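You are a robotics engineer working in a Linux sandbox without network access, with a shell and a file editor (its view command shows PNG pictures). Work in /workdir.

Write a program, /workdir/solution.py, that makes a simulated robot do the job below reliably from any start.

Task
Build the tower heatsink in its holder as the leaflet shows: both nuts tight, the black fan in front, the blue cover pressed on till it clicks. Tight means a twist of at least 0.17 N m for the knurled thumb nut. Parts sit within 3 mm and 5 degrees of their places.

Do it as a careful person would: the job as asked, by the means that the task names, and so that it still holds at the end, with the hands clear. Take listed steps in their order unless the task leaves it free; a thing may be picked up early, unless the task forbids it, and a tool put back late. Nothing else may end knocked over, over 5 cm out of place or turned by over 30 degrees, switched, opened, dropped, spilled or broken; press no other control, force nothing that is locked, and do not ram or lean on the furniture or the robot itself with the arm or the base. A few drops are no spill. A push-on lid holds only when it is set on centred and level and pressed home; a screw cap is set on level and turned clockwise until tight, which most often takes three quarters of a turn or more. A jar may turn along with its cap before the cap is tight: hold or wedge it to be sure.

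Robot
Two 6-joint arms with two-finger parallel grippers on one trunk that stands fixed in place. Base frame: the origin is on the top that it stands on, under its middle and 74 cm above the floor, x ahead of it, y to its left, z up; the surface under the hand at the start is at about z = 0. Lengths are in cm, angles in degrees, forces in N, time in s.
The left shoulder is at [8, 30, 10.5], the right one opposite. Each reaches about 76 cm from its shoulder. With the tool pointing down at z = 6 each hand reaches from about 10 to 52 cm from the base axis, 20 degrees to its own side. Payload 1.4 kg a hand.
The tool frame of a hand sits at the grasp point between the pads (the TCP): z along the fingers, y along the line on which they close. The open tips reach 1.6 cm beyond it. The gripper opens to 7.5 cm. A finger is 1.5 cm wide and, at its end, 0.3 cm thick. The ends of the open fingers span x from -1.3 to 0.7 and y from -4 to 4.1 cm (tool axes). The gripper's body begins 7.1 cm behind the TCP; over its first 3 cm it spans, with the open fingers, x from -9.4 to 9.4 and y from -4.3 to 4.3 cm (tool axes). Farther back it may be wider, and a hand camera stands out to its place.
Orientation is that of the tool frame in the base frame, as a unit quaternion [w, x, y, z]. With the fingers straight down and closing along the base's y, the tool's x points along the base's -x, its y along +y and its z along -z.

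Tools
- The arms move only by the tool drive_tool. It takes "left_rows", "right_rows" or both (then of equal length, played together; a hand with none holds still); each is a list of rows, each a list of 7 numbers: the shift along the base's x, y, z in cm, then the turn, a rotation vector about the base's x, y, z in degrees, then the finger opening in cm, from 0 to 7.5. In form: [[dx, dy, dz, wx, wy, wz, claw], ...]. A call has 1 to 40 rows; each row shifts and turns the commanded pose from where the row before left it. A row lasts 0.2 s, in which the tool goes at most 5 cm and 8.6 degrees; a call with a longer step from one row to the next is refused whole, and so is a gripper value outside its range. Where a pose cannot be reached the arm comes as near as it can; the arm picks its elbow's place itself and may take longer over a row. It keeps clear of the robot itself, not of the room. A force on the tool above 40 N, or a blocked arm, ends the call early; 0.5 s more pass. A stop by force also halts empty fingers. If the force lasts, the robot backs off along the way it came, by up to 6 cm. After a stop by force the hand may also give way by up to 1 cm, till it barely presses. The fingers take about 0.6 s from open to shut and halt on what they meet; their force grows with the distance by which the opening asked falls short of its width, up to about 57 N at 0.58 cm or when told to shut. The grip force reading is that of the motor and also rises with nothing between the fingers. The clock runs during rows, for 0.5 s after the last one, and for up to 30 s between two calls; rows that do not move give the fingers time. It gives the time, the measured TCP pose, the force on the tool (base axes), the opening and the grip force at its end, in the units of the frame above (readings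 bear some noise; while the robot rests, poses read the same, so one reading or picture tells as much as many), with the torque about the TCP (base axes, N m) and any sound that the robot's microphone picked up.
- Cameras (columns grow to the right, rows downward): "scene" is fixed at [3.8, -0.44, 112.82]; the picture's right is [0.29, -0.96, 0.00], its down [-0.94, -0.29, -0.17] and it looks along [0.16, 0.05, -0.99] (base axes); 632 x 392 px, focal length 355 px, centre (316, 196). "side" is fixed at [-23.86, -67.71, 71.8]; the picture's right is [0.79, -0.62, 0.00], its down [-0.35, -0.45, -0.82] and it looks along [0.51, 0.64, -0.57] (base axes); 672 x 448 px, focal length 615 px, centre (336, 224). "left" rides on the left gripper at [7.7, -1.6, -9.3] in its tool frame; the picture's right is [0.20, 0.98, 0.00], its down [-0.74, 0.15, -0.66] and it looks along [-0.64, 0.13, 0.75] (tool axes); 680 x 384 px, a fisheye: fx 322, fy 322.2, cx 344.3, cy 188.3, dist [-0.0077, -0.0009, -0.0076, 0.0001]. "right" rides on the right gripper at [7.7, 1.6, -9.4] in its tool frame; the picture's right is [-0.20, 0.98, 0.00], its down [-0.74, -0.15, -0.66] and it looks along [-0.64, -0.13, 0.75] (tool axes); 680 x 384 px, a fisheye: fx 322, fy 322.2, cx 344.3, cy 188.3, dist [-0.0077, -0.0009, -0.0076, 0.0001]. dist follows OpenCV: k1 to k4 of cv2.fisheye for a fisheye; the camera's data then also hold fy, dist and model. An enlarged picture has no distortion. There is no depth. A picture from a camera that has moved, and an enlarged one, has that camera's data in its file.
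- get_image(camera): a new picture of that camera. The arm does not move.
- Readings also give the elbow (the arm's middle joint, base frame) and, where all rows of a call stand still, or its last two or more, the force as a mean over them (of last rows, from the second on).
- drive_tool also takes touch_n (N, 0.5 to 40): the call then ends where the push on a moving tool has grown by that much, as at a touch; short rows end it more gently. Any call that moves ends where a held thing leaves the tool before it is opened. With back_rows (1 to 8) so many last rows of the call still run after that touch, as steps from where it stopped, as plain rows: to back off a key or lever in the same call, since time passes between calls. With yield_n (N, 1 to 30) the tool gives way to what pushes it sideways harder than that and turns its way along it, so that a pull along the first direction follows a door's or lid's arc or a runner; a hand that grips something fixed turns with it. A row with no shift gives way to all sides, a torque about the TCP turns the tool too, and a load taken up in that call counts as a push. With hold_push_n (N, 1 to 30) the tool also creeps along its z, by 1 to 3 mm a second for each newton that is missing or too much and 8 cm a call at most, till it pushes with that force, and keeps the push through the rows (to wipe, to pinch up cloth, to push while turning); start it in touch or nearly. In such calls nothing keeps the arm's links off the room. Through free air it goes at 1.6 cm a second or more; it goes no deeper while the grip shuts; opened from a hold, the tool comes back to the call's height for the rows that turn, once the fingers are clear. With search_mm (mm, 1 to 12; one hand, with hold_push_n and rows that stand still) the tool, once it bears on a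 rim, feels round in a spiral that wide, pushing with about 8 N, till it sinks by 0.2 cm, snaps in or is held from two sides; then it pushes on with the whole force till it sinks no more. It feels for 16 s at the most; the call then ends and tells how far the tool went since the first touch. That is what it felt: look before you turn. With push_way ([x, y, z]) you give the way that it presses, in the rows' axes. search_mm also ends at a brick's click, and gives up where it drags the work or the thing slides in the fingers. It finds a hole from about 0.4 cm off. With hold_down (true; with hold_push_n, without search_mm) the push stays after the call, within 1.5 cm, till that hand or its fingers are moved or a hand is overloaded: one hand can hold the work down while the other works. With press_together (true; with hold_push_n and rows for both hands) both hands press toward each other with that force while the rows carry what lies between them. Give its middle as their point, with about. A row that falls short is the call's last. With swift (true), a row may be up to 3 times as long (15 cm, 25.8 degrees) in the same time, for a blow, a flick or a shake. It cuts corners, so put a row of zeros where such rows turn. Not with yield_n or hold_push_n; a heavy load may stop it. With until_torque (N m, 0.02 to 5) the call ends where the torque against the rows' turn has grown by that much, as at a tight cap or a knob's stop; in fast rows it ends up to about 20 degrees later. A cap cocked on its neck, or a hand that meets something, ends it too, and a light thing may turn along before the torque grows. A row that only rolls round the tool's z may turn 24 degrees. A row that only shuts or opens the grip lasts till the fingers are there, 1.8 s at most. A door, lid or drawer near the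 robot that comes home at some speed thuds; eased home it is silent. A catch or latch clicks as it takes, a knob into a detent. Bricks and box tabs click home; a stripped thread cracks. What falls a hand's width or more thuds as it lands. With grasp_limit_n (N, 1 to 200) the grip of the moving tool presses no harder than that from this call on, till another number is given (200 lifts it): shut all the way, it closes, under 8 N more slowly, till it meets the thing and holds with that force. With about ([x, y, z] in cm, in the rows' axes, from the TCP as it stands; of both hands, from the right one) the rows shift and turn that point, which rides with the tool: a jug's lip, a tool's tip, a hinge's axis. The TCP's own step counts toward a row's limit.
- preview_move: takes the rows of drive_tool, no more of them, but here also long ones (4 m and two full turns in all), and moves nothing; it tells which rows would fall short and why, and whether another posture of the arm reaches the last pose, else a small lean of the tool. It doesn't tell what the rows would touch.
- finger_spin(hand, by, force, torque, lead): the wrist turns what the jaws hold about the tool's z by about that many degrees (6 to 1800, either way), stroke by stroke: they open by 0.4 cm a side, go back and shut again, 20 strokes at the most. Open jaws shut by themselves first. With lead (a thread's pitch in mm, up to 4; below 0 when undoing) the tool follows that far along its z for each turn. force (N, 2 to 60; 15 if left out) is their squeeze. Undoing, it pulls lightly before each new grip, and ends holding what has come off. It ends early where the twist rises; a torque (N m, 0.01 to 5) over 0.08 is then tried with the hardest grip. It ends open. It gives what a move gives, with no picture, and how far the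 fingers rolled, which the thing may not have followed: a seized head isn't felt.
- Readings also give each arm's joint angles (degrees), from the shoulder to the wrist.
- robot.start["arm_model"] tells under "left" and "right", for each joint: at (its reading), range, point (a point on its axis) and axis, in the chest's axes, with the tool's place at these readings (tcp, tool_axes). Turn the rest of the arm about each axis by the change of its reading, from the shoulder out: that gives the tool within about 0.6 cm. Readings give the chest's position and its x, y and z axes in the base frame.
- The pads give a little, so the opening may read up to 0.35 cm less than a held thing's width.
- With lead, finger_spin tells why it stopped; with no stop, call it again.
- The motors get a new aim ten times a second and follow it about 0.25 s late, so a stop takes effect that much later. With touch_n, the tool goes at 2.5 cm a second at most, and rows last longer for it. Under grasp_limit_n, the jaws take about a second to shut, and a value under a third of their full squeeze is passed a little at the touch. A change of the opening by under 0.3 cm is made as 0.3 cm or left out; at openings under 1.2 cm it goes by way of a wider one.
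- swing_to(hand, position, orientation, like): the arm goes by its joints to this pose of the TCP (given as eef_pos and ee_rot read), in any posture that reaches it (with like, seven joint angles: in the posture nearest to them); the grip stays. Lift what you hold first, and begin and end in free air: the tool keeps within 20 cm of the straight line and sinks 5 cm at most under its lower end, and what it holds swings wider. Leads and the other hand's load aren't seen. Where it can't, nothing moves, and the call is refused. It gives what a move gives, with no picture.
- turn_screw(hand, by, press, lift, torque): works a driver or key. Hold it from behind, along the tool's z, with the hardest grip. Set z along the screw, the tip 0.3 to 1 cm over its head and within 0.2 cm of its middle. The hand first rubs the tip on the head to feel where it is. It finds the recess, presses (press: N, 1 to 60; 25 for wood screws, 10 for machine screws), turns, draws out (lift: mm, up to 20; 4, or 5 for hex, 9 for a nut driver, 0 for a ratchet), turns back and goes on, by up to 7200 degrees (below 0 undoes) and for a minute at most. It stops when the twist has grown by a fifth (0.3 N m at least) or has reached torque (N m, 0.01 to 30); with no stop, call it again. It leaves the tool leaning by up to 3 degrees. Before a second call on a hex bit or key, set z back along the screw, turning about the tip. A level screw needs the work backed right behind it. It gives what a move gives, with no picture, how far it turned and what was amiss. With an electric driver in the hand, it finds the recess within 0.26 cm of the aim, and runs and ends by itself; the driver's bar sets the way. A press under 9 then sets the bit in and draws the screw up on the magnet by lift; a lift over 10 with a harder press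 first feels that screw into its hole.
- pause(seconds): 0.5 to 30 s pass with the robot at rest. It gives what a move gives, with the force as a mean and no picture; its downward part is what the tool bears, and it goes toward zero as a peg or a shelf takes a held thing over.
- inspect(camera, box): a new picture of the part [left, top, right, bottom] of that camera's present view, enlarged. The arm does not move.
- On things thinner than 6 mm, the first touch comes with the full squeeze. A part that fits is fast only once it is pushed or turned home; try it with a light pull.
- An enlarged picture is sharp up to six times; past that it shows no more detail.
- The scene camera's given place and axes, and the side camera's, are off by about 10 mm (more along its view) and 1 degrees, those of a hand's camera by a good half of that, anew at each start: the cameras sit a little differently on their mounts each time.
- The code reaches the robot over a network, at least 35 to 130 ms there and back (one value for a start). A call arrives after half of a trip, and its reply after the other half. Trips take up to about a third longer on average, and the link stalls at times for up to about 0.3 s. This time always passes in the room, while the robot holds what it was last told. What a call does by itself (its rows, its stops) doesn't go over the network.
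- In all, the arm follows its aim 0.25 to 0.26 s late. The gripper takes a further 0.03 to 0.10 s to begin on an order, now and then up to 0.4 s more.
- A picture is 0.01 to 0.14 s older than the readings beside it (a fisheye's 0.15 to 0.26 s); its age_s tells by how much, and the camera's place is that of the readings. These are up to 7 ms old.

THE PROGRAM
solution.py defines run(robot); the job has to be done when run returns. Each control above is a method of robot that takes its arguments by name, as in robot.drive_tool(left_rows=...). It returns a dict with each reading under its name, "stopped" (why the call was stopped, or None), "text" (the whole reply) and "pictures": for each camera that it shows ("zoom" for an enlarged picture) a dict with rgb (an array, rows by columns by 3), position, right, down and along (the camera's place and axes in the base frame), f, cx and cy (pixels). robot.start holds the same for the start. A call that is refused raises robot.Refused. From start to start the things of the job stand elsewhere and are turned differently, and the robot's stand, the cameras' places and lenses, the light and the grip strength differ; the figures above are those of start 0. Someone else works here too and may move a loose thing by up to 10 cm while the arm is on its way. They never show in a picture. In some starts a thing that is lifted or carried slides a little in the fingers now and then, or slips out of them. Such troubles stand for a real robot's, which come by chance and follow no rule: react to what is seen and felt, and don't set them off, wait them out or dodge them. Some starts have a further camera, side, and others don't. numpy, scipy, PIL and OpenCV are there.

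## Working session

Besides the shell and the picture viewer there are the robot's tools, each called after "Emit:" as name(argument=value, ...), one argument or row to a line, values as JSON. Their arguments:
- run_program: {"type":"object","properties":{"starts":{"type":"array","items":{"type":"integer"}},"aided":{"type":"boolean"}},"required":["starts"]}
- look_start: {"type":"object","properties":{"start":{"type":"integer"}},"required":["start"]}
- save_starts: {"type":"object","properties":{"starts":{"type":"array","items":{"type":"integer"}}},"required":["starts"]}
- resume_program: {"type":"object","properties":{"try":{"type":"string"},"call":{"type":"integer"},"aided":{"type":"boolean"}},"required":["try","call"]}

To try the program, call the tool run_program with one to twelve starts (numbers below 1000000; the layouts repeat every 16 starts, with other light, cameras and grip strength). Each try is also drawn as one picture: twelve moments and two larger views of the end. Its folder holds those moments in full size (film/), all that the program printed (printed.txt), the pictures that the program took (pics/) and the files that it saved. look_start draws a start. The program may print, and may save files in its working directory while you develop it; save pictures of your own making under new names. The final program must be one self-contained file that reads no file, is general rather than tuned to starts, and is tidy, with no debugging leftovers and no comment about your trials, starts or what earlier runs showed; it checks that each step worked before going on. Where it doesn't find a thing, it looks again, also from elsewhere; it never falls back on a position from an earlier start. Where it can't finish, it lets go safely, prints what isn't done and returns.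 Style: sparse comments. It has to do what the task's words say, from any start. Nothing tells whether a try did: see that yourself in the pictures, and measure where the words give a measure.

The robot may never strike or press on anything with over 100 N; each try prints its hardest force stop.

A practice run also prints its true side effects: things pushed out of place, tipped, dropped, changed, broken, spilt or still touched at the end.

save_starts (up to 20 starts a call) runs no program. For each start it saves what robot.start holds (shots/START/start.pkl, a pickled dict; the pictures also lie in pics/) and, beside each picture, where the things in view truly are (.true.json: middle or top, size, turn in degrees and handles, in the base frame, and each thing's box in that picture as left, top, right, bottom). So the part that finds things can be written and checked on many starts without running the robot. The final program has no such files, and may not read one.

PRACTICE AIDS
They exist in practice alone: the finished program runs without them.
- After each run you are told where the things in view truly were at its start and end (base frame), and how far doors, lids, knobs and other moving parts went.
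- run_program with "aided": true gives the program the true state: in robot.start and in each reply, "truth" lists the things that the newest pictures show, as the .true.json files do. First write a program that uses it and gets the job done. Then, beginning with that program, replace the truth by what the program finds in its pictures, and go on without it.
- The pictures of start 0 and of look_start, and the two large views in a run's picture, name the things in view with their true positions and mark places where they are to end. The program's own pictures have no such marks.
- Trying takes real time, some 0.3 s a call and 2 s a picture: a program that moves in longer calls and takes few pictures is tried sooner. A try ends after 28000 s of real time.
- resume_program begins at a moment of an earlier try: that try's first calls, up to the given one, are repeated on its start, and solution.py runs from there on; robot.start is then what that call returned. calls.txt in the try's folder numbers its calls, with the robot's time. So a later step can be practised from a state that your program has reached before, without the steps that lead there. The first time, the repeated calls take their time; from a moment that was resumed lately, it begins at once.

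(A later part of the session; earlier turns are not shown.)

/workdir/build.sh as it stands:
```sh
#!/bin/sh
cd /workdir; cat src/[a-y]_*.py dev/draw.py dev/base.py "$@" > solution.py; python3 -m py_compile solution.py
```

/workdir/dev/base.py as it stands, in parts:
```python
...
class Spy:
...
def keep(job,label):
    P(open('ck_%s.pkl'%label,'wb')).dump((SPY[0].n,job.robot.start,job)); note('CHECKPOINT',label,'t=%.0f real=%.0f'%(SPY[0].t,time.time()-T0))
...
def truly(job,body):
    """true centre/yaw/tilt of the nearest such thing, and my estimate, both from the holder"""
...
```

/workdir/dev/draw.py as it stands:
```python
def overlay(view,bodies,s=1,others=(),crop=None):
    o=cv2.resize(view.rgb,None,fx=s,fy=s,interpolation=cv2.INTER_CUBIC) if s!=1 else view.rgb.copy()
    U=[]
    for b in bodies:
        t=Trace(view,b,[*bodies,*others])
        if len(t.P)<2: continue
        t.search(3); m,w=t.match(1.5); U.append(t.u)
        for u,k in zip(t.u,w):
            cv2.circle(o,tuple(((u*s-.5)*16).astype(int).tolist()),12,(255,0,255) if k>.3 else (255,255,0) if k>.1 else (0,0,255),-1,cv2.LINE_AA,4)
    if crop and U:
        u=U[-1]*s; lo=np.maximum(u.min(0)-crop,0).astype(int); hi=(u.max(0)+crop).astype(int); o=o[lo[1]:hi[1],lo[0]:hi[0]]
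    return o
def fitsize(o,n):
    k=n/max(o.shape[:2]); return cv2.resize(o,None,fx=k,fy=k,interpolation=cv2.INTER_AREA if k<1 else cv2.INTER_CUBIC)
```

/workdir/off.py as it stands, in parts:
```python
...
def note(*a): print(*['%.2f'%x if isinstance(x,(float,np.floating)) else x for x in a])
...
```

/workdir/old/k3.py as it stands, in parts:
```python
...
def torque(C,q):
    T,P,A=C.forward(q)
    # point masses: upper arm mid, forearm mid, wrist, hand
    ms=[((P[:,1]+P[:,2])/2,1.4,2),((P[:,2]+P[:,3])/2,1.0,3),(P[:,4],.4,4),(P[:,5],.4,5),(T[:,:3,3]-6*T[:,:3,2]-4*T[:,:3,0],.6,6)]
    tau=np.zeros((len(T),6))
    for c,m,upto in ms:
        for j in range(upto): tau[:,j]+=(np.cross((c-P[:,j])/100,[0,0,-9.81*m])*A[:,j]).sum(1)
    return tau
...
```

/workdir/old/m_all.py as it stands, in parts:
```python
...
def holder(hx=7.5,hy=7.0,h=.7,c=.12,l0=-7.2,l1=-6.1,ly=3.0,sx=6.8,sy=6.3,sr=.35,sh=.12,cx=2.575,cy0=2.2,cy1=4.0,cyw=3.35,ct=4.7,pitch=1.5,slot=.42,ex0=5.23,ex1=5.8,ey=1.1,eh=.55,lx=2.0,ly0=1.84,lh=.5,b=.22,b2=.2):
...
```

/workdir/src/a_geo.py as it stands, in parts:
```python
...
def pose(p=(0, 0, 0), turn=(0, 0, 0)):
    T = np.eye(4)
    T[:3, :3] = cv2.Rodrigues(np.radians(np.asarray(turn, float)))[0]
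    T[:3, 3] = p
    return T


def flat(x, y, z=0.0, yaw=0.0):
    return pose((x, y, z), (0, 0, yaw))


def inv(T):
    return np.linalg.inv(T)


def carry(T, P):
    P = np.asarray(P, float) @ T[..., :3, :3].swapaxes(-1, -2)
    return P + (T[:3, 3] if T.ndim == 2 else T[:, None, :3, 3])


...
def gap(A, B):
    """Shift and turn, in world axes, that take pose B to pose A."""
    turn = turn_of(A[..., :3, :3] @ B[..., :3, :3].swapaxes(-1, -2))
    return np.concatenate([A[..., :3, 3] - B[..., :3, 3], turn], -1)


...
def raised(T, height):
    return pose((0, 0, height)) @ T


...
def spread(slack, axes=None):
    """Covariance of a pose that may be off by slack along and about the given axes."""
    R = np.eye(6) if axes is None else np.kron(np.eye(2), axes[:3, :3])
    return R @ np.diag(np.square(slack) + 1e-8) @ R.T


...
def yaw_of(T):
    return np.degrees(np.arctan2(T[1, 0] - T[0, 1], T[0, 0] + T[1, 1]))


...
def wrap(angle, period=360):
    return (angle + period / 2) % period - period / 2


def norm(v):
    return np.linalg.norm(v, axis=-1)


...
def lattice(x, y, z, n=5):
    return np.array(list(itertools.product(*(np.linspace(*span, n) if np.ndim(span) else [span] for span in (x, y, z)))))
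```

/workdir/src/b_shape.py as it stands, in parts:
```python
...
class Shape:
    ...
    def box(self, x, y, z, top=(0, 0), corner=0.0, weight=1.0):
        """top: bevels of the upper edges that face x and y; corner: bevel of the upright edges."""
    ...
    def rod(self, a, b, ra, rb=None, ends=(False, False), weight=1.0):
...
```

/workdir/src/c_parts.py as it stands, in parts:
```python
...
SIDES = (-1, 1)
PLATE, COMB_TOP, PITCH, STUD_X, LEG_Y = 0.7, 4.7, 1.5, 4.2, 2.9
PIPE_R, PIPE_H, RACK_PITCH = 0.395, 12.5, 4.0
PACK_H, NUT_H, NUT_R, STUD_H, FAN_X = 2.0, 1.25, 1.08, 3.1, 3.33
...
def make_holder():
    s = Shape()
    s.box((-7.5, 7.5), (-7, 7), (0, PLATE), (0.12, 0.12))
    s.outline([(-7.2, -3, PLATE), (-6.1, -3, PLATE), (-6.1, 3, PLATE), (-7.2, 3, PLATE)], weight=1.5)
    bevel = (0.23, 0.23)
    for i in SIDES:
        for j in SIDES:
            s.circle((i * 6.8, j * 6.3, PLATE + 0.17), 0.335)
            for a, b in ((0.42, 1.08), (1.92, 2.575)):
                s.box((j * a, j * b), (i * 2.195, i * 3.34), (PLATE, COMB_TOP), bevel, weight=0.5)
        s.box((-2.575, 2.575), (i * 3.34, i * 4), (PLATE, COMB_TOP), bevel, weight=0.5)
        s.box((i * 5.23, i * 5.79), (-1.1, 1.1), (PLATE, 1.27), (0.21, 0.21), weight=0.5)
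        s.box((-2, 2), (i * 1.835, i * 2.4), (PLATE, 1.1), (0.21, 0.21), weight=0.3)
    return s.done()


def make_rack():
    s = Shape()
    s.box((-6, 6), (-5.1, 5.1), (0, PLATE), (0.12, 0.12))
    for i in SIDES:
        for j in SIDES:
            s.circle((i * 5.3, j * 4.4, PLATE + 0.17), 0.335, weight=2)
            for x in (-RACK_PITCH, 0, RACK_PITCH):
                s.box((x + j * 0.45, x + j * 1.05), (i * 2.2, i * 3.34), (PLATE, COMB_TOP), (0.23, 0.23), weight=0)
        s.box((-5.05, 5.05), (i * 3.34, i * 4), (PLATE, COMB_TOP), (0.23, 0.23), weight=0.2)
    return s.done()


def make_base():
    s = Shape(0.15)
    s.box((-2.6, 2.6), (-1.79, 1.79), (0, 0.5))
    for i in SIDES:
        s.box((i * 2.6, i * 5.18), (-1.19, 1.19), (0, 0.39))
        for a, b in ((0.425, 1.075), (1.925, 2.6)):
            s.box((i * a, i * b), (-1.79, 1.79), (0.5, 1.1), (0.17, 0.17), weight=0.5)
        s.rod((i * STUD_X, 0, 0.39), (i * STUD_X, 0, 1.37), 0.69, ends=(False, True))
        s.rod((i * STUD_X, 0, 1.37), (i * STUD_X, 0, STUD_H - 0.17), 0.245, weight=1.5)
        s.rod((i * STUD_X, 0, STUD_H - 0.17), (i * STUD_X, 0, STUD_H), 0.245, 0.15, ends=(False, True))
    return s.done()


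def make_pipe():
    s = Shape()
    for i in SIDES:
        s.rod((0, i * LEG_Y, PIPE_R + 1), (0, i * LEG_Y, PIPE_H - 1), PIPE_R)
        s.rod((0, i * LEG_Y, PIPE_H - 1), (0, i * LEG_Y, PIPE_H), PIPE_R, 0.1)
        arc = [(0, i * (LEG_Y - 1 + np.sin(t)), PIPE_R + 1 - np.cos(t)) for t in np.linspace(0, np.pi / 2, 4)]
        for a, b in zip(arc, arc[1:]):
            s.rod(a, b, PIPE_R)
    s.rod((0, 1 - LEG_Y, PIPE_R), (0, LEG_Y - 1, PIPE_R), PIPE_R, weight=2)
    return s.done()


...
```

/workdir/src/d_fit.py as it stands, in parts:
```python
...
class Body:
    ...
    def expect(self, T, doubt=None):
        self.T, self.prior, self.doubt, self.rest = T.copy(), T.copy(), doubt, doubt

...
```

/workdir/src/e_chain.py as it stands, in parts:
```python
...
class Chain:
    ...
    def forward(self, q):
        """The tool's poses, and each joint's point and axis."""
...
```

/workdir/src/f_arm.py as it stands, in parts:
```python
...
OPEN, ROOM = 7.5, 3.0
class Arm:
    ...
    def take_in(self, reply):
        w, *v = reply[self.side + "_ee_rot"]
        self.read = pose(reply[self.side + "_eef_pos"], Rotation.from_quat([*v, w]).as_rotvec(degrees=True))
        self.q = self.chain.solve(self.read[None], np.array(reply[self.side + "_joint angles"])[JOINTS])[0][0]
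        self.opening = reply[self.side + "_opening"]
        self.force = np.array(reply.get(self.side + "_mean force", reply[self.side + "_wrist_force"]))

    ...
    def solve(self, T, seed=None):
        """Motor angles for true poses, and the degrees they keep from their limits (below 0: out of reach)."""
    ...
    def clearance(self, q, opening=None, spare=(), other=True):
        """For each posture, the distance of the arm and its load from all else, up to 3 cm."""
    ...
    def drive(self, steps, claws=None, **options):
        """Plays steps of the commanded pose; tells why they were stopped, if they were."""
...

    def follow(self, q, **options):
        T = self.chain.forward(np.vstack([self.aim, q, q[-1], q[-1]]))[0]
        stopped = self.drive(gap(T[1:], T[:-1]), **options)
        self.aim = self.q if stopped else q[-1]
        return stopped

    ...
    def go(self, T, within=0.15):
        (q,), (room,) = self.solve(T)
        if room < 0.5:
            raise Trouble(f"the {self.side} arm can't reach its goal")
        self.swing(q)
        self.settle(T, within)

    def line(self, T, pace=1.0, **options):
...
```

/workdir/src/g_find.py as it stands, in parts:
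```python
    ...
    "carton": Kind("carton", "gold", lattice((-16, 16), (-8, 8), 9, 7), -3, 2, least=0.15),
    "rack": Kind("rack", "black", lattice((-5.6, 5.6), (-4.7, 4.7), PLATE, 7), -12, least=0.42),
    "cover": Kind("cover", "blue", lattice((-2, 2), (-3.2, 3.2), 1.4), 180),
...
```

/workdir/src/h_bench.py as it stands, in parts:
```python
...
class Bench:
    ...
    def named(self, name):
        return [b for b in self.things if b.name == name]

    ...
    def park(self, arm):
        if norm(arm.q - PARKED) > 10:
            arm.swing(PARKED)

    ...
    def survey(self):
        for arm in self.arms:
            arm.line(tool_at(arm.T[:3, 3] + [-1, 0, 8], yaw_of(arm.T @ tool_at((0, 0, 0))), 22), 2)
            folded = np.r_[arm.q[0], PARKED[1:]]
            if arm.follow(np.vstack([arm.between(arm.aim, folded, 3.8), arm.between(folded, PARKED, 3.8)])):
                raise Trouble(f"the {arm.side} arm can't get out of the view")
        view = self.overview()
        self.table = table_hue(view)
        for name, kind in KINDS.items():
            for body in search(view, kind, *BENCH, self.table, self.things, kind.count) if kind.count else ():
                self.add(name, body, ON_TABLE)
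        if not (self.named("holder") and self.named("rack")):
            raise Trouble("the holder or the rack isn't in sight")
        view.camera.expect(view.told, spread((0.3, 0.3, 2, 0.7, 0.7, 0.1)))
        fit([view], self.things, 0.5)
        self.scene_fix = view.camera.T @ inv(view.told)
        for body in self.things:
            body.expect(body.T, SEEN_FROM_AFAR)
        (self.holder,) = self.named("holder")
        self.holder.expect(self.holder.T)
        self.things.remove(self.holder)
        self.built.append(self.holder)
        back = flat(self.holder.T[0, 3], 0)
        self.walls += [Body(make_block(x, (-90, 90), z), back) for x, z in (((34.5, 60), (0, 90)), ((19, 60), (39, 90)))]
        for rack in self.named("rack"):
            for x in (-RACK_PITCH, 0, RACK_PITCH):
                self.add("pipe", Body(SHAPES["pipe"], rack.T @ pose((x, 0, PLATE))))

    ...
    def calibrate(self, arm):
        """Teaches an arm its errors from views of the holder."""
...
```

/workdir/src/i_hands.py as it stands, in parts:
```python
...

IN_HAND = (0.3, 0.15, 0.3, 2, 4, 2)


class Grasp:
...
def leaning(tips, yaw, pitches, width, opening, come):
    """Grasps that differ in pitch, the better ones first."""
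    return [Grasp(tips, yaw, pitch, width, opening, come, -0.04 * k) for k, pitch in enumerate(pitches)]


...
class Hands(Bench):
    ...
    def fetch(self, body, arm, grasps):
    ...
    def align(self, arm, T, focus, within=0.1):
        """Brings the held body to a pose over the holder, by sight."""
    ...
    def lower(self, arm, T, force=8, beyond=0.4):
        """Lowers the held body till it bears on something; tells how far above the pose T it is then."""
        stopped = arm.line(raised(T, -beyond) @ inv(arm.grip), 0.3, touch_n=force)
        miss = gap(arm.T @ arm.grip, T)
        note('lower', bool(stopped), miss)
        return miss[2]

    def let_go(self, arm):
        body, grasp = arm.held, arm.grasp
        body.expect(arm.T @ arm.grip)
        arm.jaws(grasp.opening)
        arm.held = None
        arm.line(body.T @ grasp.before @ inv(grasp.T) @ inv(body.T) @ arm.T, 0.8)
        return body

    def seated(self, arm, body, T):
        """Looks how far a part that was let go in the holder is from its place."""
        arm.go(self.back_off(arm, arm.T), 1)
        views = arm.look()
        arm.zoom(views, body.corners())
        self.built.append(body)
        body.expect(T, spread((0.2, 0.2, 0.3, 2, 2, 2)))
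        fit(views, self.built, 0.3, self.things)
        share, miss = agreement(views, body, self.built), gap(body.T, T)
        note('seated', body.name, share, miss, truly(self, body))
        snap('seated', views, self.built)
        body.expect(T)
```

```bash
cd /workdir && python3 - <<'E'
def sub(path, a, b, n=1):
    s=open(path).read(); assert a in s, (path,a); open(path,'w').write(s.replace(a,b,n))
f='src/c_parts.py'
sub(f,"PLATE, COMB_TOP, PITCH, STUD_X, LEG_Y = 0.7, 4.7,","PLATE, COMB_TOP, PITCH, STUD_X, LEG_Y = 0.8, 4.8,")
sub(f,"PIPE_R, PIPE_H, RACK_PITCH = 0.395, 12.5, 4.0","PIPE_R, PIPE_H, RACK_PLATE, RACK_PITCH = 0.395, 12.5, 0.7, 4.0")
sub(f,"s.box((-7.5, 7.5), (-7, 7), (0, PLATE), (0.12, 0.12))","s.box((-7.5, 7.5), (-7, 7), (0.1, PLATE), (0.12, 0.12))")
sub(f,"(PLATE, 1.27)","(PLATE, 1.37)"); sub(f,"(PLATE, 1.1)","(PLATE, 1.2)")
s=open(f).read(); a=s.index("def make_rack"); b=s.index("def make_base")
s=s[:a]+s[a:b].replace("PLATE","RACK_PLATE").replace("COMB_TOP","4.7")+s[b:]
s=s.replace('''        s.rod((0, i * LEG_Y, PIPE_H - 1), (0, i * LEG_Y, PIPE_H), PIPE_R, 0.1)
''','''        s.rod((0, i * LEG_Y, PIPE_H - 1), (0, i * LEG_Y, PIPE_H), PIPE_R, 0.1, weight=3)
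''').replace("s.rod((0, 1 - LEG_Y, PIPE_R), (0, LEG_Y - 1, PIPE_R), PIPE_R, weight=2)","s.rod((0, 1 - LEG_Y, PIPE_R), (0, LEG_Y - 1, PIPE_R), PIPE_R)")
open(f,'w').write(s)
sub('src/g_find.py',"(-4.7, 4.7), PLATE, 7)","(-4.7, 4.7), RACK_PLATE, 7)")
sub('src/h_bench.py',"pose((x, 0, PLATE))","pose((x, 0, RACK_PLATE))")
f='src/f_arm.py'
sub(f,'''    def follow(self, q, **options):
        T = self.chain.forward(np.vstack([self.aim, q, q[-1], q[-1]]))[0]
        stopped = self.drive(gap(T[1:], T[:-1]), **options)
''','''    def follow(self, q, claws=None, **options):
        T = self.chain.forward(np.vstack([self.aim, q, q[-1], q[-1]]))[0]
        claws = None if claws is None else np.r_[claws, claws[-1], claws[-1]]
        stopped = self.drive(gap(T[1:], T[:-1]).round(6), claws, **options)
''')
sub(f,'''        self.force = np''','''        self.torque = np.array(reply[self.side + "_ft_torque"])
        self.force = np''')
f='src/i_hands.py'
sub(f,'''        body.expect(T)
''','''        body.expect(T, LEANING if body.name == "pipe" else None)
''')
sub(f,"IN_HAND = (0.3, 0.15, 0.3, 2, 4, 2)\n","IN_HAND = (0.3, 0.15, 0.3, 2, 4, 2)\nLEANING = spread((0.03, 0.03, 0.02, 0.5, 0.8, 0.3))\n")
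E
cat > src/j_steps.py <<'E'

# ---------------------------------------------------------------- the steps of the leaflet

BAR_Z, NUT_Z, THREAD_START, LEAD = 2.2, 3.0, 3.45, 0.08
TIGHT = 0.3
BUILDING = {
    "base": leaning((0, 0, 0.5), 90, (20, 25), 5.2, 5.9, 3.4 * Z),
    "pipe": leaning((0.6, 0, 5), 0, (45, 40, 50), 2 * (LEG_Y + PIPE_R), OPEN, -3 * X),
    "bar": leaning((3.9, 0, 0.2), 0, (0, -3), 2.8, 4.6, 2.6 * Z),
    "pack": leaning((0, -0.8, 0.9), 90, (25, 30, 20), 5.2, 7, 2.2 * Z),
}


class Job(Hands):
    def place(self, x, z, yaw=0.0):
        return self.holder.T @ flat(x, 0, z, yaw)

    def next_one(self, name):
        return min(self.named(name), key=lambda b: b.T[0, 3] if name == "pipe" else norm(b.T[:2, 3] - self.holder.T[:2, 3]))

    def region(self, x, y, z):
        return carry(self.holder.T, lattice(x, y, z, 2))

    def set_base(self):
        arm, T = self.right, self.place(0, PLATE)
        self.fetch(self.next_one("base"), arm, BUILDING["base"])
        focus = self.region((-6, 6), (-3, 3), (1, 4))
        arm.go(raised(T, 5.2) @ inv(arm.grip), 0.3)
        self.align(arm, raised(T, 5.2), focus, 0.2)
        self.align(arm, raised(T, 1.3), focus)
        self.lower(arm, T)
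        self.seated(arm, self.let_go(arm), T)

    def set_pipe(self, x):
        arm, T = self.left, self.place(x, PLATE + 0.5)
        self.fetch(self.next_one("pipe"), arm, BUILDING["pipe"])
        arm.go(raised(T, 4.3) @ inv(arm.grip), 0.3)
        self.align(arm, raised(T, 4.3), self.region((-2, 2), (-4, 4), (2, 9)))
        self.lower(arm, T)
        self.seated(arm, self.let_go(arm), T)

    def set_bar(self):
        arm, T = self.right, self.place(0, BAR_Z)
        self.fetch(self.next_one("bar"), arm, BUILDING["bar"])
        above = T @ pose((3.9, 0, 15.3), (0, -17, 0)) @ pose((-3.9, 0, 0))
        arm.go(above @ inv(arm.grip), 0.3)
        self.align(arm, above, self.region((-5.5, 5.5), (-3, 3), (12, 15)), 0.25)
        arm.line(raised(T, 4) @ inv(arm.grip), touch_n=12)
        self.align(arm, raised(T, 2.2), self.region((-5.5, 5.5), (-2, 2), (2, 5)), 0.07)
        self.lower(arm, T)
        self.seated(arm, self.let_go(arm), T)

    def stroke_span(self, arm, stud, grasp):
        """The longest span of yaws through which the hand can turn a nut on a stud."""
        yaws, free = np.arange(-60, 190, 2.0), True
        for z in (0, 1.2):
            q, room = arm.solve([stud @ flat(0, 0, z, yaw) @ grasp.T for yaw in yaws])
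            spare = [b for b in self.built[1:] if b.name in ("base", "bar")]
            free &= (room > 2) & (arm.clearance(q, 3.0, spare, other=False) > 0.25)
        runs = np.flatnonzero(np.diff(np.r_[0, free, 0])).reshape(-1, 2) - [0, 1]
        return max(yaws[runs], key=np.ptp, default=np.zeros(2))

    def set_nut(self, x, pitches):
        arm, stud = self.right, self.place(x, NUT_Z)
        grasps = leaning((0, 0, 0.3), 0, pitches, 2 * NUT_R, 3.8, 2.2 * Z)
        spans = {g: self.stroke_span(arm, stud, g) for g in grasps}
        note('spans', *spans.values())
        widest = max(np.ptp(span) for span in spans.values())
        self.fetch(self.next_one("nut"), arm, [g for g in grasps if np.ptp(spans[g]) > 0.8 * widest])
        low, high = spans[arm.grasp]
        T = self.place(x, THREAD_START, high - 4)
        focus = self.region((x - 1.5, x + 1.5), (-1.5, 1.5), (3, 5.5))
        arm.go(raised(T, 1.5) @ inv(arm.grip), 0.3)
        self.align(arm, raised(T, 0.9), focus, 0.07)
        self.lower(arm, T, 5)
        keep(self, 'nut%+d' % x)
        self.screw(arm, x, low, high)
        self.seated(arm, self.let_go(arm), stud)

    def screw(self, arm, x, low, high):
        def postures(yaws):
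            z = max(THREAD_START - LEAD * turned / 360, NUT_Z)
            return arm.solve([self.place(x, z, yaw) @ inv(arm.grip) for yaw in yaws], arm.q)[0]

        def yaw_now():
            return wrap(yaw_of(inv(self.holder.T) @ arm.T @ arm.grip) - high) + high

        def regrip():
            back = postures(np.linspace(yaw_now(), high, rows + 1)[1:])
            return np.vstack([arm.aim, back, back[-1], back[-1]]), [3.0] * (rows + 2) + [0.0]

        turned, rows = 0, int((high - low) / 7.5) + 1
        stopped = arm.follow(postures(np.linspace(yaw_now(), low, 2 * rows + 1)[1:]), until_torque=TIGHT)
        while not stopped and turned < 3000:
            q, claws = regrip()
            q = np.vstack([q, postures(np.linspace(high, low, rows + 1)[1:])])
            stopped = arm.follow(q, claws + [0.0] * rows, until_torque=TIGHT)
            turned += high - low
            note('stroke', turned, yaw_now(), arm.torque, arm.force, arm.opening, truly(self, arm.held)[:40])
        keep(self, 'snug%+d' % x)
        for _ in range(3):
            arm.follow(*regrip())
            for yaw in np.arange(high - 3, low - 1, -3):
                arm.follow(postures([yaw]))
                note('tighten', yaw, yaw_now(), arm.torque, arm.opening, truly(self, arm.held)[:40])
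                if arm.torque[2] > TIGHT:
                    return

    def set_pack(self, level):
        arm, T = self.right, self.place(0, COMB_TOP + level * PACK_H)
        self.fetch(self.next_one("pack"), arm, BUILDING["pack"])
        above = self.place(0, PLATE + 0.5 + PIPE_H + 0.6)
        arm.go(raised(above, 0.6) @ inv(arm.grip), 0.3)
        self.align(arm, above, self.region((-3, 3), (-4.2, 4.2), (11, 16.5)), 0.08)
        keep(self, 'over_pack%d' % level)
        self.lower(arm, T)
        self.seated(arm, self.let_go(arm), T)
E
cat > dev/t.py <<'E'
def run(robot):
    SPY[0]=robot=Spy(robot); j=Job(robot); j.survey()
    note([(b.name,b.T[:2,3],round(yaw_of(b.T))) for b in j.things+j.built])
    for a in j.arms:
        j.calibrate(a); note(a.errors[:15])
        if a is j.left: j.park(a)
    keep(j,'cal')
    j.set_base(); keep(j,'base')
    for x in (PITCH,0,-PITCH): j.set_pipe(x)
    keep(j,'pipes')
    j.set_bar(); keep(j,'bar')
    j.set_nut(-STUD_X,(-30,-25,-20)); keep(j,'nut1')
    j.set_nut(STUD_X,(0,-3,-6)); keep(j,'nut2')
    for k in range(4): j.set_pack(k); keep(j,'pack%d'%k)
E
./build.sh dev/t.py
```

```text
(no output)
```

Emit:
run_program(
  starts=[3],
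  aided=true,
)

```text
start 3: the program crashed; ended at 45 s after 22 calls; force stops 0; side effects: none; picture: runs/020_start3/film.png
truly, at the start (base frame, cm): copper base block middle [28.2, 19.4, 1.6], turned 58.0 degrees; looped heat pipe middle [40.6, 18.5, 7.0], turned -90.0 degrees; looped heat pipe middle [44.4, 18.5, 7.0], turned -90.0 degrees; looped heat pipe middle [48.4, 18.5, 7.0], turned -90.0 degrees; clamp bar middle [60.1, 26.3, 0.9], turned -110.0 degrees; fin pack middle [18.6, -14.3, 1.0], turned 95.0 degrees; fin pack middle [23.1, -40.1, 1.0], turned -98.0 degrees; fin pack middle [16.2, -1.3, 1.0], turned -49.0 degrees; fin pack middle [36.5, -43.7, 1.0], turned -40.0 degrees; slide-on fan middle [35.1, -26.2, 4.2], turned -116.0 degrees; slide-on fan middle [44.8, -31.8, 4.2], turned -128.0 degrees; knurled thumb nut middle [25.6, -1.1, 0.7], turned -63.0 degrees; knurled thumb nut middle [33.5, 6.2, 0.7], turned -114.0 degrees; top cover middle [45.5, 1.7, 0.7], turned -105.0 degrees; carton middle [48.0, 43.5, 4.5], turned 0.0 degrees; tower heatsink leaflet middle [62.2, -10.5, 13.3], turned -91.0 degrees
truly, at the end (base frame, cm): copper base block middle [28.2, 19.4, 1.6], turned 58.0 degrees; looped heat pipe middle [40.6, 18.5, 7.0], turned -90.0 degrees; looped heat pipe middle [44.4, 18.5, 7.0], turned -90.0 degrees; looped heat pipe middle [48.4, 18.5, 7.0], turned -90.0 degrees; clamp bar middle [60.1, 26.3, 0.9], turned -110.0 degrees; fin pack middle [18.6, -14.3, 1.0], turned 95.0 degrees; fin pack middle [23.1, -40.1, 1.0], turned -98.0 degrees; fin pack middle [16.2, -1.3, 1.0], turned -49.0 degrees; fin pack middle [36.5, -43.7, 1.0], turned -40.0 degrees; slide-on fan middle [35.1, -26.2,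 4.2], turned -116.0 degrees; slide-on fan middle [44.8, -31.8, 4.2], turned -128.0 degrees; knurled thumb nut middle [25.6, -1.1, 0.7], turned -63.0 degrees; knurled thumb nut middle [33.5, 6.2, 0.7], turned -114.0 degrees; top cover middle [45.5, 1.7, 0.7], turned -105.0 degrees; tower heatsink leaflet middle [62.2, -10.5, 13.3], turned -91.0 degrees; carton middle [48.0, -59.5, 4.5], turned 0.0 degrees
Traceback (most recent call last):
  File "solution.py", line 1643, in run
    j.calibrate(a); note(a.errors[:15])
    ~~~~~~~~~~~^^^
  File "solution.py", line 1200, in calibrate
    raise Trouble(f"the {arm.side} camera doesn't make out the holder")
<run_path>.Trouble: the left camera doesn't make out the holder
```

```bash
cd /workdir && R=$(ls -d runs/* | tail -1); grep -v "stroke\|study\|grasp miss\|width\| grip " $R/log.txt | sed 's/ model \[[^]]*\]//' | cut -c1-190 | tail -n +4; grep stroke $R/log.txt | awk 'NR%8==1' | cut -c1-150
```

```text
(no output)
```

```bash
cd /workdir && ls && wc -l src/* dev/* && cat build.sh last.sh && ls runs | tail -5
```

```text
__pycache__
build.sh
d1.py
d2.py
d3.py
d4.py
d5.py
d6.py
d7.py
dev
last.sh
off.py
old
pics
runs
shots
solution.py
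src
start0
tools.py
v
vt.py
vw.py
  104 src/a_geo.py
  142 src/b_shape.py
  187 src/c_parts.py
  186 src/d_fit.py
   62 src/e_chain.py
  246 src/f_arm.py
  160 src/g_find.py
  159 src/h_bench.py
  206 src/i_hands.py
  117 src/j_steps.py
   55 dev/base.py
   14 dev/draw.py
   17 dev/park.py
   14 dev/t.py
 1669 total
#!/bin/sh
cd /workdir; cat src/[a-y]_*.py dev/draw.py dev/base.py "$@" > solution.py; python3 -m py_compile solution.py
#!/bin/sh
cd /workdir; R=$(ls -d runs/* | tail -1); echo $R
if [ "$1" = m ]; then cut -c1-200 $R/moves.txt | tail -${2:-60}; else cut -c1-260 $R/log.txt | tail -${2:-60}; fi
ls $R/dbg 2>/dev/null | grep jpg | tail -${3:-12} | tr '\n' ' '
016_start3
017_start3
018_start3
019_start3
020_start3
```

```bash
cd /workdir && cat src/a_geo.py src/b_shape.py src/c_parts.py
```

```text
"""Builds the tower heatsink. Lengths are in cm, angles in degrees, poses are 4x4 matrices."""
import functools
import itertools

import cv2
import numpy as np
from scipy.sparse.csgraph import dijkstra
from scipy.spatial.transform import Rotation

X, Y, Z = np.eye(3)


# ---------------------------------------------------------------- poses

def pose(p=(0, 0, 0), turn=(0, 0, 0)):
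    T = np.eye(4)
    T[:3, :3] = cv2.Rodrigues(np.radians(np.asarray(turn, float)))[0]
    T[:3, 3] = p
    return T


def flat(x, y, z=0.0, yaw=0.0):
    return pose((x, y, z), (0, 0, yaw))


def inv(T):
    return np.linalg.inv(T)


def carry(T, P):
    P = np.asarray(P, float) @ T[..., :3, :3].swapaxes(-1, -2)
    return P + (T[:3, 3] if T.ndim == 2 else T[:, None, :3, 3])


def turn_of(R):
    return Rotation.from_matrix(R[..., :3, :3]).as_rotvec(degrees=True)


def gap(A, B):
    """Shift and turn, in world axes, that take pose B to pose A."""
    turn = turn_of(A[..., :3, :3] @ B[..., :3, :3].swapaxes(-1, -2))
    return np.concatenate([A[..., :3, 3] - B[..., :3, 3], turn], -1)


def nudge(T, d):
    d = np.array(d, float)
    out = np.broadcast_to(T, np.broadcast_shapes(T.shape, d.shape[:-1] + (4, 4))).copy()
    out[..., :3, :3] = Rotation.from_rotvec(d[..., 3:], degrees=True).as_matrix() @ out[..., :3, :3]
    out[..., :3, 3] += d[..., :3]
    return out


def raised(T, height):
    return pose((0, 0, height)) @ T


def tool_at(p, yaw=0.0, pitch=0.0):
    """Fingers down with the camera toward -x, leant by pitch toward the camera, then turned by yaw."""
    return flat(*p, yaw) @ pose(turn=(0, -pitch, 0)) @ np.diag([-1.0, 1, -1, 1])


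def spread(slack, axes=None):
    """Covariance of a pose that may be off by slack along and about the given axes."""
    R = np.eye(6) if axes is None else np.kron(np.eye(2), axes[:3, :3])
    return R @ np.diag(np.square(slack) + 1e-8) @ R.T


def lever(offset):
    """Maps a pose's shift and turn to those of a point that rides with it at the offset."""
    A = np.eye(6)
    A[:3, 3:] = np.radians(np.cross(np.eye(3), offset)).T
    return A


def yaw_of(T):
    return np.degrees(np.arctan2(T[1, 0] - T[0, 1], T[0, 0] + T[1, 1]))


def tilt_of(T):
    return np.degrees(np.arccos(np.clip(T[2, 2], -1, 1)))


def wrap(angle, period=360):
    return (angle + period / 2) % period - period / 2


def norm(v):
    return np.linalg.norm(v, axis=-1)


def unit(v):
    v = np.asarray(v, float)
    return v / (norm(v)[..., None] + 1e-12)


def across(axis):
    a = unit(np.cross(axis, X if abs(axis[0]) < 0.8 else Y))
    return a, np.cross(axis, a)


def lattice(x, y, z, n=5):
    return np.array(list(itertools.product(*(np.linspace(*span, n) if np.ndim(span) else [span] for span in (x, y, z)))))


# ---------------------------------------------------------------- shapes

class Shape:
    """A union of convex solids, with the lines that it shows to a camera."""

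    def __init__(self, spacing=0.2):
        self.spacing, self.creases = spacing, 0.7
        self.solids, self.lines, self.rods, self.corners = [], [], [], []

    def count(self, length):
        return max(2, int(length / self.spacing + 0.37))

    def line(self, a, b, n1=Z, n2=None, weight=1.0):
        """An edge between faces with the normals n1 and n2, or a line drawn on the face n1."""
        a, b = np.array(a, float), np.array(b, float)
        n = self.count(norm(b - a))
        P = a + np.outer((np.arange(n) + 0.5) / n, b - a)
        self.add(P, unit(b - a), n1, n1 if n2 is None else n2, weight)

    def add(self, P, tangent, n1, n2, weight):
        parts = [np.broadcast_to(v, P.shape) for v in (P, tangent, n1, n2)]
        self.lines.append(np.column_stack(parts + [np.full(len(P), weight)]))

    def outline(self, corners, normal=Z, weight=1.0):
        for a, b in zip(corners, np.roll(corners, 1, 0)):
            self.line(a, b, normal, weight=weight)

    def circle(self, centre, r, normal=Z, rim=False, weight=1.0):
        a, b = across(normal)
        n = max(12, self.count(2 * np.pi * r))
        t = np.arange(n) * 2 * np.pi / n
        out = np.outer(np.cos(t), a) + np.outer(np.sin(t), b)
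        self.add(np.array(centre) + r * out, np.cross(normal, out), normal, out if rim else normal, weight)

    def solid(self, planes, weight=1.0):
        planes = np.array(planes, float)
        planes /= norm(planes[:, :3])[:, None]
        self.solids.append(planes)
        A, d = planes[:, :3], planes[:, 3]
        trios = np.array(list(itertools.combinations(range(len(A)), 3)))
        trios = trios[abs(np.linalg.det(A[trios])) > 1e-3]
        corners = np.linalg.solve(A[trios], d[trios][..., None])[..., 0]
        self.corners.append(corners[(corners @ A.T < d + 1e-6).all(1)])
        for i, j in itertools.combinations(range(len(A)) if weight else (), 2):
            t = np.cross(A[i], A[j])
            if norm(t) < 0.1:
                continue
            p = np.linalg.solve([A[i], A[j], t], [d[i], d[j], 0])
            t = unit(t)
            rate, room = A @ t, d - A @ p
            if (room[abs(rate) < 1e-6] < -1e-6).any():
                continue
            lo = (room[rate < -1e-6] / rate[rate < -1e-6]).max()
            hi = (room[rate > 1e-6] / rate[rate > 1e-6]).min()
            if hi - lo > 0.33:
                self.line(p + lo * t, p + hi * t, A[i], A[j], weight)

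    def box(self, x, y, z, top=(0, 0), corner=0.0, weight=1.0):
        """top: bevels of the upper edges that face x and y; corner: bevel of the upright edges."""
        spans = [sorted(v) for v in (x, y, z)]
        faces = [[np.r_[-axis, -lo], np.r_[axis, hi]] for axis, (lo, hi) in zip((X, Y, Z), spans)]
        planes = [f for pair in faces for f in pair]
        for side, cut in zip(faces, top):
            planes += [f + faces[2][1] - [0, 0, 0, cut] for f in side if cut]
        planes += [f + g - [0, 0, 0, corner] for f in faces[0] for g in faces[1] if corner]
        self.solid(planes, weight)

    def rod(self, a, b, ra, rb=None, ends=(False, False), weight=1.0):
        a, b, rb = np.array(a, float), np.array(b, float), ra if rb is None else rb
        axis, length = unit(b - a), norm(b - a)
        u, v = across(axis)
        planes = [np.r_[-axis, -axis @ a], np.r_[axis, axis @ b]]
        for t in np.arange(8) * np.pi / 4:
            n = u * np.cos(t) + v * np.sin(t) + axis * 0.92 * (ra - rb) / length
            planes.append(np.r_[n, n @ a + 0.92 * ra])
        self.solid(planes, 0)
        if weight:
            n = self.count(length)
            t = (np.arange(n) + 0.5) / n
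            slope = np.full(n, (ra - rb) / length)
            self.rods.append(np.c_[a + np.outer(t, b - a), np.tile(axis, (n, 1)), ra + t * (rb - ra), slope,
                                   np.full(n, weight)])
        for shown, centre, r, normal in zip(ends, (a, b), (ra, rb), (-axis, axis)):
            if shown:
                self.circle(centre, r, normal, rim=True, weight=weight)

    def done(self):
        self.lines = np.vstack(self.lines + [np.zeros((0, 13))])
        self.rods = np.vstack(self.rods + [np.zeros((0, 9))])
        self.planes = np.vstack(self.solids)
        self.starts = np.cumsum([0] + [len(s) for s in self.solids[:-1]])
        corners = np.vstack(self.corners)
        self.low, self.high = corners.min(0), corners.max(0)
        self.frame = np.array(list(itertools.product(*zip(self.low, self.high))))
        skin = np.vstack([corners, self.lines[:, :3], self.rods[:, :3]])
        self.skin = skin[np.unique(np.floor(skin / 0.9), axis=0, return_index=True)[1]]
        return self

    def edges(self, eye):
        """Points, tangents and weights of all lines; those turned away from the eye weigh nothing."""
        L = self.lines
        ray = unit(eye - L[:, :3])
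        f1, f2 = (ray * L[:, 6:9]).sum(1), (ray * L[:, 9:12]).sum(1)
        bend = (L[:, 6:9] * L[:, 9:12]).sum(1)
        front = np.minimum(f1, f2)
        crease = self.creases * ((bend < 0.5) & (front > 0))
        weight = np.where(f1 * f2 < 0, 1.0, np.where(bend > 0.99, front > 0.15, crease))
        points, tangents, weights = [L[:, :3]], [L[:, 3:6]], [weight * L[:, 12]]
        centre, axis, r, slope, w = self.rods[:, :3], self.rods[:, 3:6], *self.rods[:, 6:].T
        ray = eye - centre
        height = (ray * axis).sum(1)
        ray = ray - height[:, None] * axis
        cos = (r - slope * height) / (norm(ray) + 1e-9)
        for side in (1, -1):
            sin = side * np.sqrt(np.clip(1 - cos ** 2, 0, 1))
            out = cos[:, None] * unit(ray) + sin[:, None] * np.cross(axis, unit(ray))
            points.append(centre + r[:, None] * out)
            tangents.append(unit(axis - slope[:, None] * out))
            weights.append(w * (abs(cos) < 0.95))
        return np.vstack(points), np.vstack(tangents), np.concatenate(weights)

    def hides(self, eye, P, grow=-0.012):
        A, d = self.planes[:, :3], self.planes[:, 3] + grow
        room = (d - A @ eye).astype(np.float32)
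        rate = ((P - eye) @ A.T).astype(np.float32)
        rate[abs(rate) < 1e-9] = 1e-9
        t = room / rate
        enter = np.maximum.reduceat(np.where(rate < 0, t, 0), self.starts, 1)
        leave = np.minimum.reduceat(np.where(rate > 0, np.minimum(t, 1), 1), self.starts, 1)
        return (np.maximum(enter, 0) < leave).any(1)

    def distance(self, P, within):
        """A lower bound of each point's distance from the shape; it is tight only within the given distances."""
        out = norm(np.maximum(np.maximum(self.low - P, P - self.high), 0))
        near = out < within
        if near.any():
            over = P[near] @ self.planes[:, :3].T - self.planes[:, 3]
            over = np.maximum.reduceat(over, self.starts, 1).min(1)
            out[near] = np.where(over < 0, over, np.maximum(over, out[near]))
        return out


# ---------------------------------------------------------------- the parts
# Each has its origin under its middle and the holder's axes when in place: x from front to back, z up.

SIDES = (-1, 1)
PLATE, COMB_TOP, PITCH, STUD_X, LEG_Y = 0.8, 4.8, 1.5, 4.2, 2.9
PIPE_R, PIPE_H, RACK_PLATE, RACK_PITCH = 0.395, 12.5, 0.7, 4.0
PACK_H, NUT_H, NUT_R, STUD_H, FAN_X = 2.0, 1.25, 1.08, 3.1, 3.33
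TIP = 1.4


def make_holder():
    s = Shape()
    s.box((-7.5, 7.5), (-7, 7), (0.1, PLATE), (0.12, 0.12))
    s.outline([(-7.2, -3, PLATE), (-6.1, -3, PLATE), (-6.1, 3, PLATE), (-7.2, 3, PLATE)], weight=1.5)
    bevel = (0.23, 0.23)
    for i in SIDES:
        for j in SIDES:
            s.circle((i * 6.8, j * 6.3, PLATE + 0.17), 0.335)
            for a, b in ((0.42, 1.08), (1.92, 2.575)):
                s.box((j * a, j * b), (i * 2.195, i * 3.34), (PLATE, COMB_TOP), bevel, weight=0.5)
        s.box((-2.575, 2.575), (i * 3.34, i * 4), (PLATE, COMB_TOP), bevel, weight=0.5)
        s.box((i * 5.23, i * 5.79), (-1.1, 1.1), (PLATE, 1.37), (0.21, 0.21), weight=0.5)
        s.box((-2, 2), (i * 1.835, i * 2.4), (PLATE, 1.2), (0.21, 0.21), weight=0.3)
    return s.done()


def make_rack():
    s = Shape()
    s.box((-6, 6), (-5.1, 5.1), (0, RACK_PLATE), (0.12, 0.12))
    for i in SIDES:
        for j in SIDES:
            s.circle((i * 5.3, j * 4.4, RACK_PLATE + 0.17), 0.335, weight=2)
            for x in (-RACK_PITCH, 0, RACK_PITCH):
                s.box((x + j * 0.45, x + j * 1.05), (i * 2.2, i * 3.34), (RACK_PLATE, 4.7), (0.23, 0.23), weight=0)
        s.box((-5.05, 5.05), (i * 3.34, i * 4), (RACK_PLATE, 4.7), (0.23, 0.23), weight=0.2)
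    return s.done()


def make_base():
    s = Shape(0.15)
    s.box((-2.6, 2.6), (-1.79, 1.79), (0, 0.5))
    for i in SIDES:
        s.box((i * 2.6, i * 5.18), (-1.19, 1.19), (0, 0.39))
        for a, b in ((0.425, 1.075), (1.925, 2.6)):
            s.box((i * a, i * b), (-1.79, 1.79), (0.5, 1.1), (0.17, 0.17), weight=0.5)
        s.rod((i * STUD_X, 0, 0.39), (i * STUD_X, 0, 1.37), 0.69, ends=(False, True))
        s.rod((i * STUD_X, 0, 1.37), (i * STUD_X, 0, STUD_H - 0.17), 0.245, weight=1.5)
        s.rod((i * STUD_X, 0, STUD_H - 0.17), (i * STUD_X, 0, STUD_H), 0.245, 0.15, ends=(False, True))
    return s.done()


def make_pipe():
    s = Shape()
    for i in SIDES:
        s.rod((0, i * LEG_Y, PIPE_R + 1), (0, i * LEG_Y, PIPE_H - 1), PIPE_R)
        s.rod((0, i * LEG_Y, PIPE_H - 1), (0, i * LEG_Y, PIPE_H), PIPE_R, 0.1, weight=3)
        arc = [(0, i * (LEG_Y - 1 + np.sin(t)), PIPE_R + 1 - np.cos(t)) for t in np.linspace(0, np.pi / 2, 4)]
        for a, b in zip(arc, arc[1:]):
            s.rod(a, b, PIPE_R)
    s.rod((0, 1 - LEG_Y, PIPE_R), (0, LEG_Y - 1, PIPE_R), PIPE_R)
    return s.done()


def make_bar():
    s = Shape(0.15)
    s.box((-5.3, 5.3), (-1.4, 1.4), (0, 0.8), corner=0.4)
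    s.box((-2.2, 2.2), (-1.32, 1.32), (0.8, 1.8), weight=0.4)
    for i in SIDES:
        s.circle((i * STUD_X, 0, 0.8), 0.29, weight=2)
    return s.done()


def make_nut():
    s = Shape(0.08)
    s.rod((0, 0, 0.25), (0, 0, NUT_H), NUT_R, ends=(True, True))
    s.rod((0, 0, 0), (0, 0, 0.25), 0.8, ends=(True, False))
    s.circle((0, 0, NUT_H), 0.28, weight=2)
    return s.done()


def make_pack():
    s = Shape(0.15)
    s.box((-2.6, 2.6), (-3.85, 3.85), (0, PACK_H), weight=0)
    end = [(2.6, 4.2), (2.14, 4.2), (2.14, 3.85), (1.66, 3.85), (1.66, 4.2)]
    end = [(-x, y) for x, y in end] + end[::-1]
    for i in SIDES:
        for x in ((-2.6, -2.14), (-1.66, 1.66), (2.14, 2.6)):
            s.box(x, (i * 3.85, i * 4.2), (0, PACK_H), weight=0)
        for x in (-PITCH, 0, PITCH):
            s.circle((x, i * LEG_Y, PACK_H), 0.412, weight=1.5)
        for j in SIDES:
            s.line((i * 2.6, j * 4.2, 0), (i * 2.6, j * 4.2, PACK_H), i * X, j * Y, 0.5)
    ring = np.array([(i * x, i * y) for i in SIDES for x, y in end])
    for a, b in zip(ring, np.roll(ring, -1, 0)):
        out = unit([a[1] - b[1], b[0] - a[0], 0])
        s.line((*a, PACK_H), (*b, PACK_H), Z, out)
        if norm(a - b) > 1:
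            s.line((*a, 0), (*b, 0), -Z, out, 0.4)
    return s.done()


def make_fan():
    s = Shape()
    bevels = [(0, i, j, 3.63 + 8 * (j > 0)) for i in SIDES for j in SIDES]
    s.solid([(-1, 0, 0, 1.85), (1, 0, 0, 0.66), (0, -1, 0, 4), (0, 1, 0, 4), (0, 0, -1, 0), (0, 0, 1, 8)] + bevels)
    for i in SIDES:
        s.box((-0.18, 1.82), (i * 4.26, i * 4.51), (0, 8.03))
        s.box((-0.18, 0.66), (i * 4, i * 4.26), (0, 8), weight=0)
        s.box((0.78, 1.82), (i * 3.74, i * 4.51), (8.03, 8.3))
        s.box((1.25, 1.61), (i * 3.93, i * 4.26), (0, 8.03), weight=0.5)
    s.circle((-1.85, 0, 4), 3.7, -X, weight=0.3)
    s.circle((0.66, 0, 4), 3.7, X, weight=0.3)
    return s.done()


def make_cover():
    s = Shape(0.15)
    s.box((-2.4, 2.4), (-3.6, 3.6), (0, 1.4), (0.08, 0.08))
    return s.done()


def make_leaflet():
    s = Shape(0.6)
    up, out = np.array([0.447, 0, 0.894]), np.array([-0.894, 0, 0.447])
    s.solid([(*out, 0), (*-out, 0.3), (*up, 29.7), (*-up, 0), (*Y, 21), (*-Y, 21)], 0)
    s.outline([-21 * Y, 21 * Y, 21 * Y + 29.7 * up, -21 * Y + 29.7 * up], out)
    return s.done()


def make_block(x, y, z):
    s = Shape(1.0)
    s.box(x, y, z)
    return s.done()


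# Sections of a finger in tool axes: z, x of the flat and of the curved side, y of the inner and outer face.
FINGER = np.array([(TIP, 0.62, -0.45, 0, 0.29), (1.1, 0.62, -0.76, 0, 0.36), (0.1, 0.63, -1.67, 0.01, 0.52),
                   (-1.4, 0.65, -3.0, 0.09, 0.78), (-2.9, 0.67, -4.29, 0.17, 1.39), (-4.4, 0.69, -5.83, 0.3, 2.0),
                   (-5.1, 0.7, -7.2, 0.37, 2.27)])


def finger_sections(opening, side):
    return np.array([[(x, side * (opening / 2 + y), z) for x, y in ((xf, yi), (xf, yo), (xc, yo), (xc, yi))]
                     for z, xf, xc, yi, yo in FINGER])


@functools.cache
def make_fingers(opening):
    s = Shape(0.15)
    for side in SIDES:
        sections = finger_sections(opening, side)
        for a, b in zip(sections, sections[1:]):
            normals = unit(np.cross(np.roll(a, -1, 0) - a, b - a))
            normals *= np.sign((normals * (a - (a + b).mean(0) / 2)).sum(1))[:, None]
            s.solid([(*Z, a[0, 2]), (*-Z, -b[0, 2]), *np.c_[normals, (normals * a).sum(1)]], 0)
            for j in range(4):
                s.line(a[j], b[j], normals[j], normals[j - 1])
                if a[0, 2] == TIP:
                    s.line(a[j], a[(j + 1) % 4], Z, normals[j])
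        s.box((-9, 0.7), (side * (opening / 2 + 0.3), side * (opening / 2 + 2.7)), (-7, -5.1), weight=0)
    s.box((-9, 0.8), (-4.7, 4.7), (-9.2, -6.3), weight=0)
    s.creases = 0
    return s.done()


@functools.cache
def hand_balls(opening, camera_y):
    """Balls (x, y, z, r) in tool axes that stand for the hand."""
    balls = []
    for side in SIDES:
        sections = finger_sections(opening, side)
        foot = sections[-1] + [[0, 0, -1.6], [0, 0.4 * side, -1.6], [-1.9, 0.4 * side, -1.6], [-1.9, 0, -1.6]]
        sections = np.vstack([sections, foot[None]])
        for section in np.vstack([sections, (sections[2:] + sections[1:-1]) / 2]):
            for share in np.linspace(0, 1, int(np.ptp(section[:, 0]) / 1.1) + 2):
                balls += [(*p, 0) for p in share * section[:2] + (1 - share) * section[:1:-1]]
    balls += [(x, y, -8.0, 1.1) for x in (-0.3, -2.9, -5.5, -8) for y in np.linspace(-3.7, 3.7, 6)]
    balls += [(-4.4, 0, z, 3.1) for z in (-11, -14, -17)] + [(-8.2, 0, -10.3, 1.8)]
    balls += [(x, camera_y * (x + 4.4) / 13.6, -11.8, 0.7) for x in np.arange(-1, 8, 1.2)]
    return np.array(balls + [(9.2, camera_y * 1.15, -11.1, 2.0)])


SHAPES = dict(holder=make_holder(), rack=make_rack(), base=make_base(), pipe=make_pipe(), bar=make_bar(),
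              nut=make_nut(), pack=make_pack(), fan=make_fan(), cover=make_cover(), leaflet=make_leaflet(),
              carton=make_block((-17, 17), (-9, 9), (0, 9)))
```

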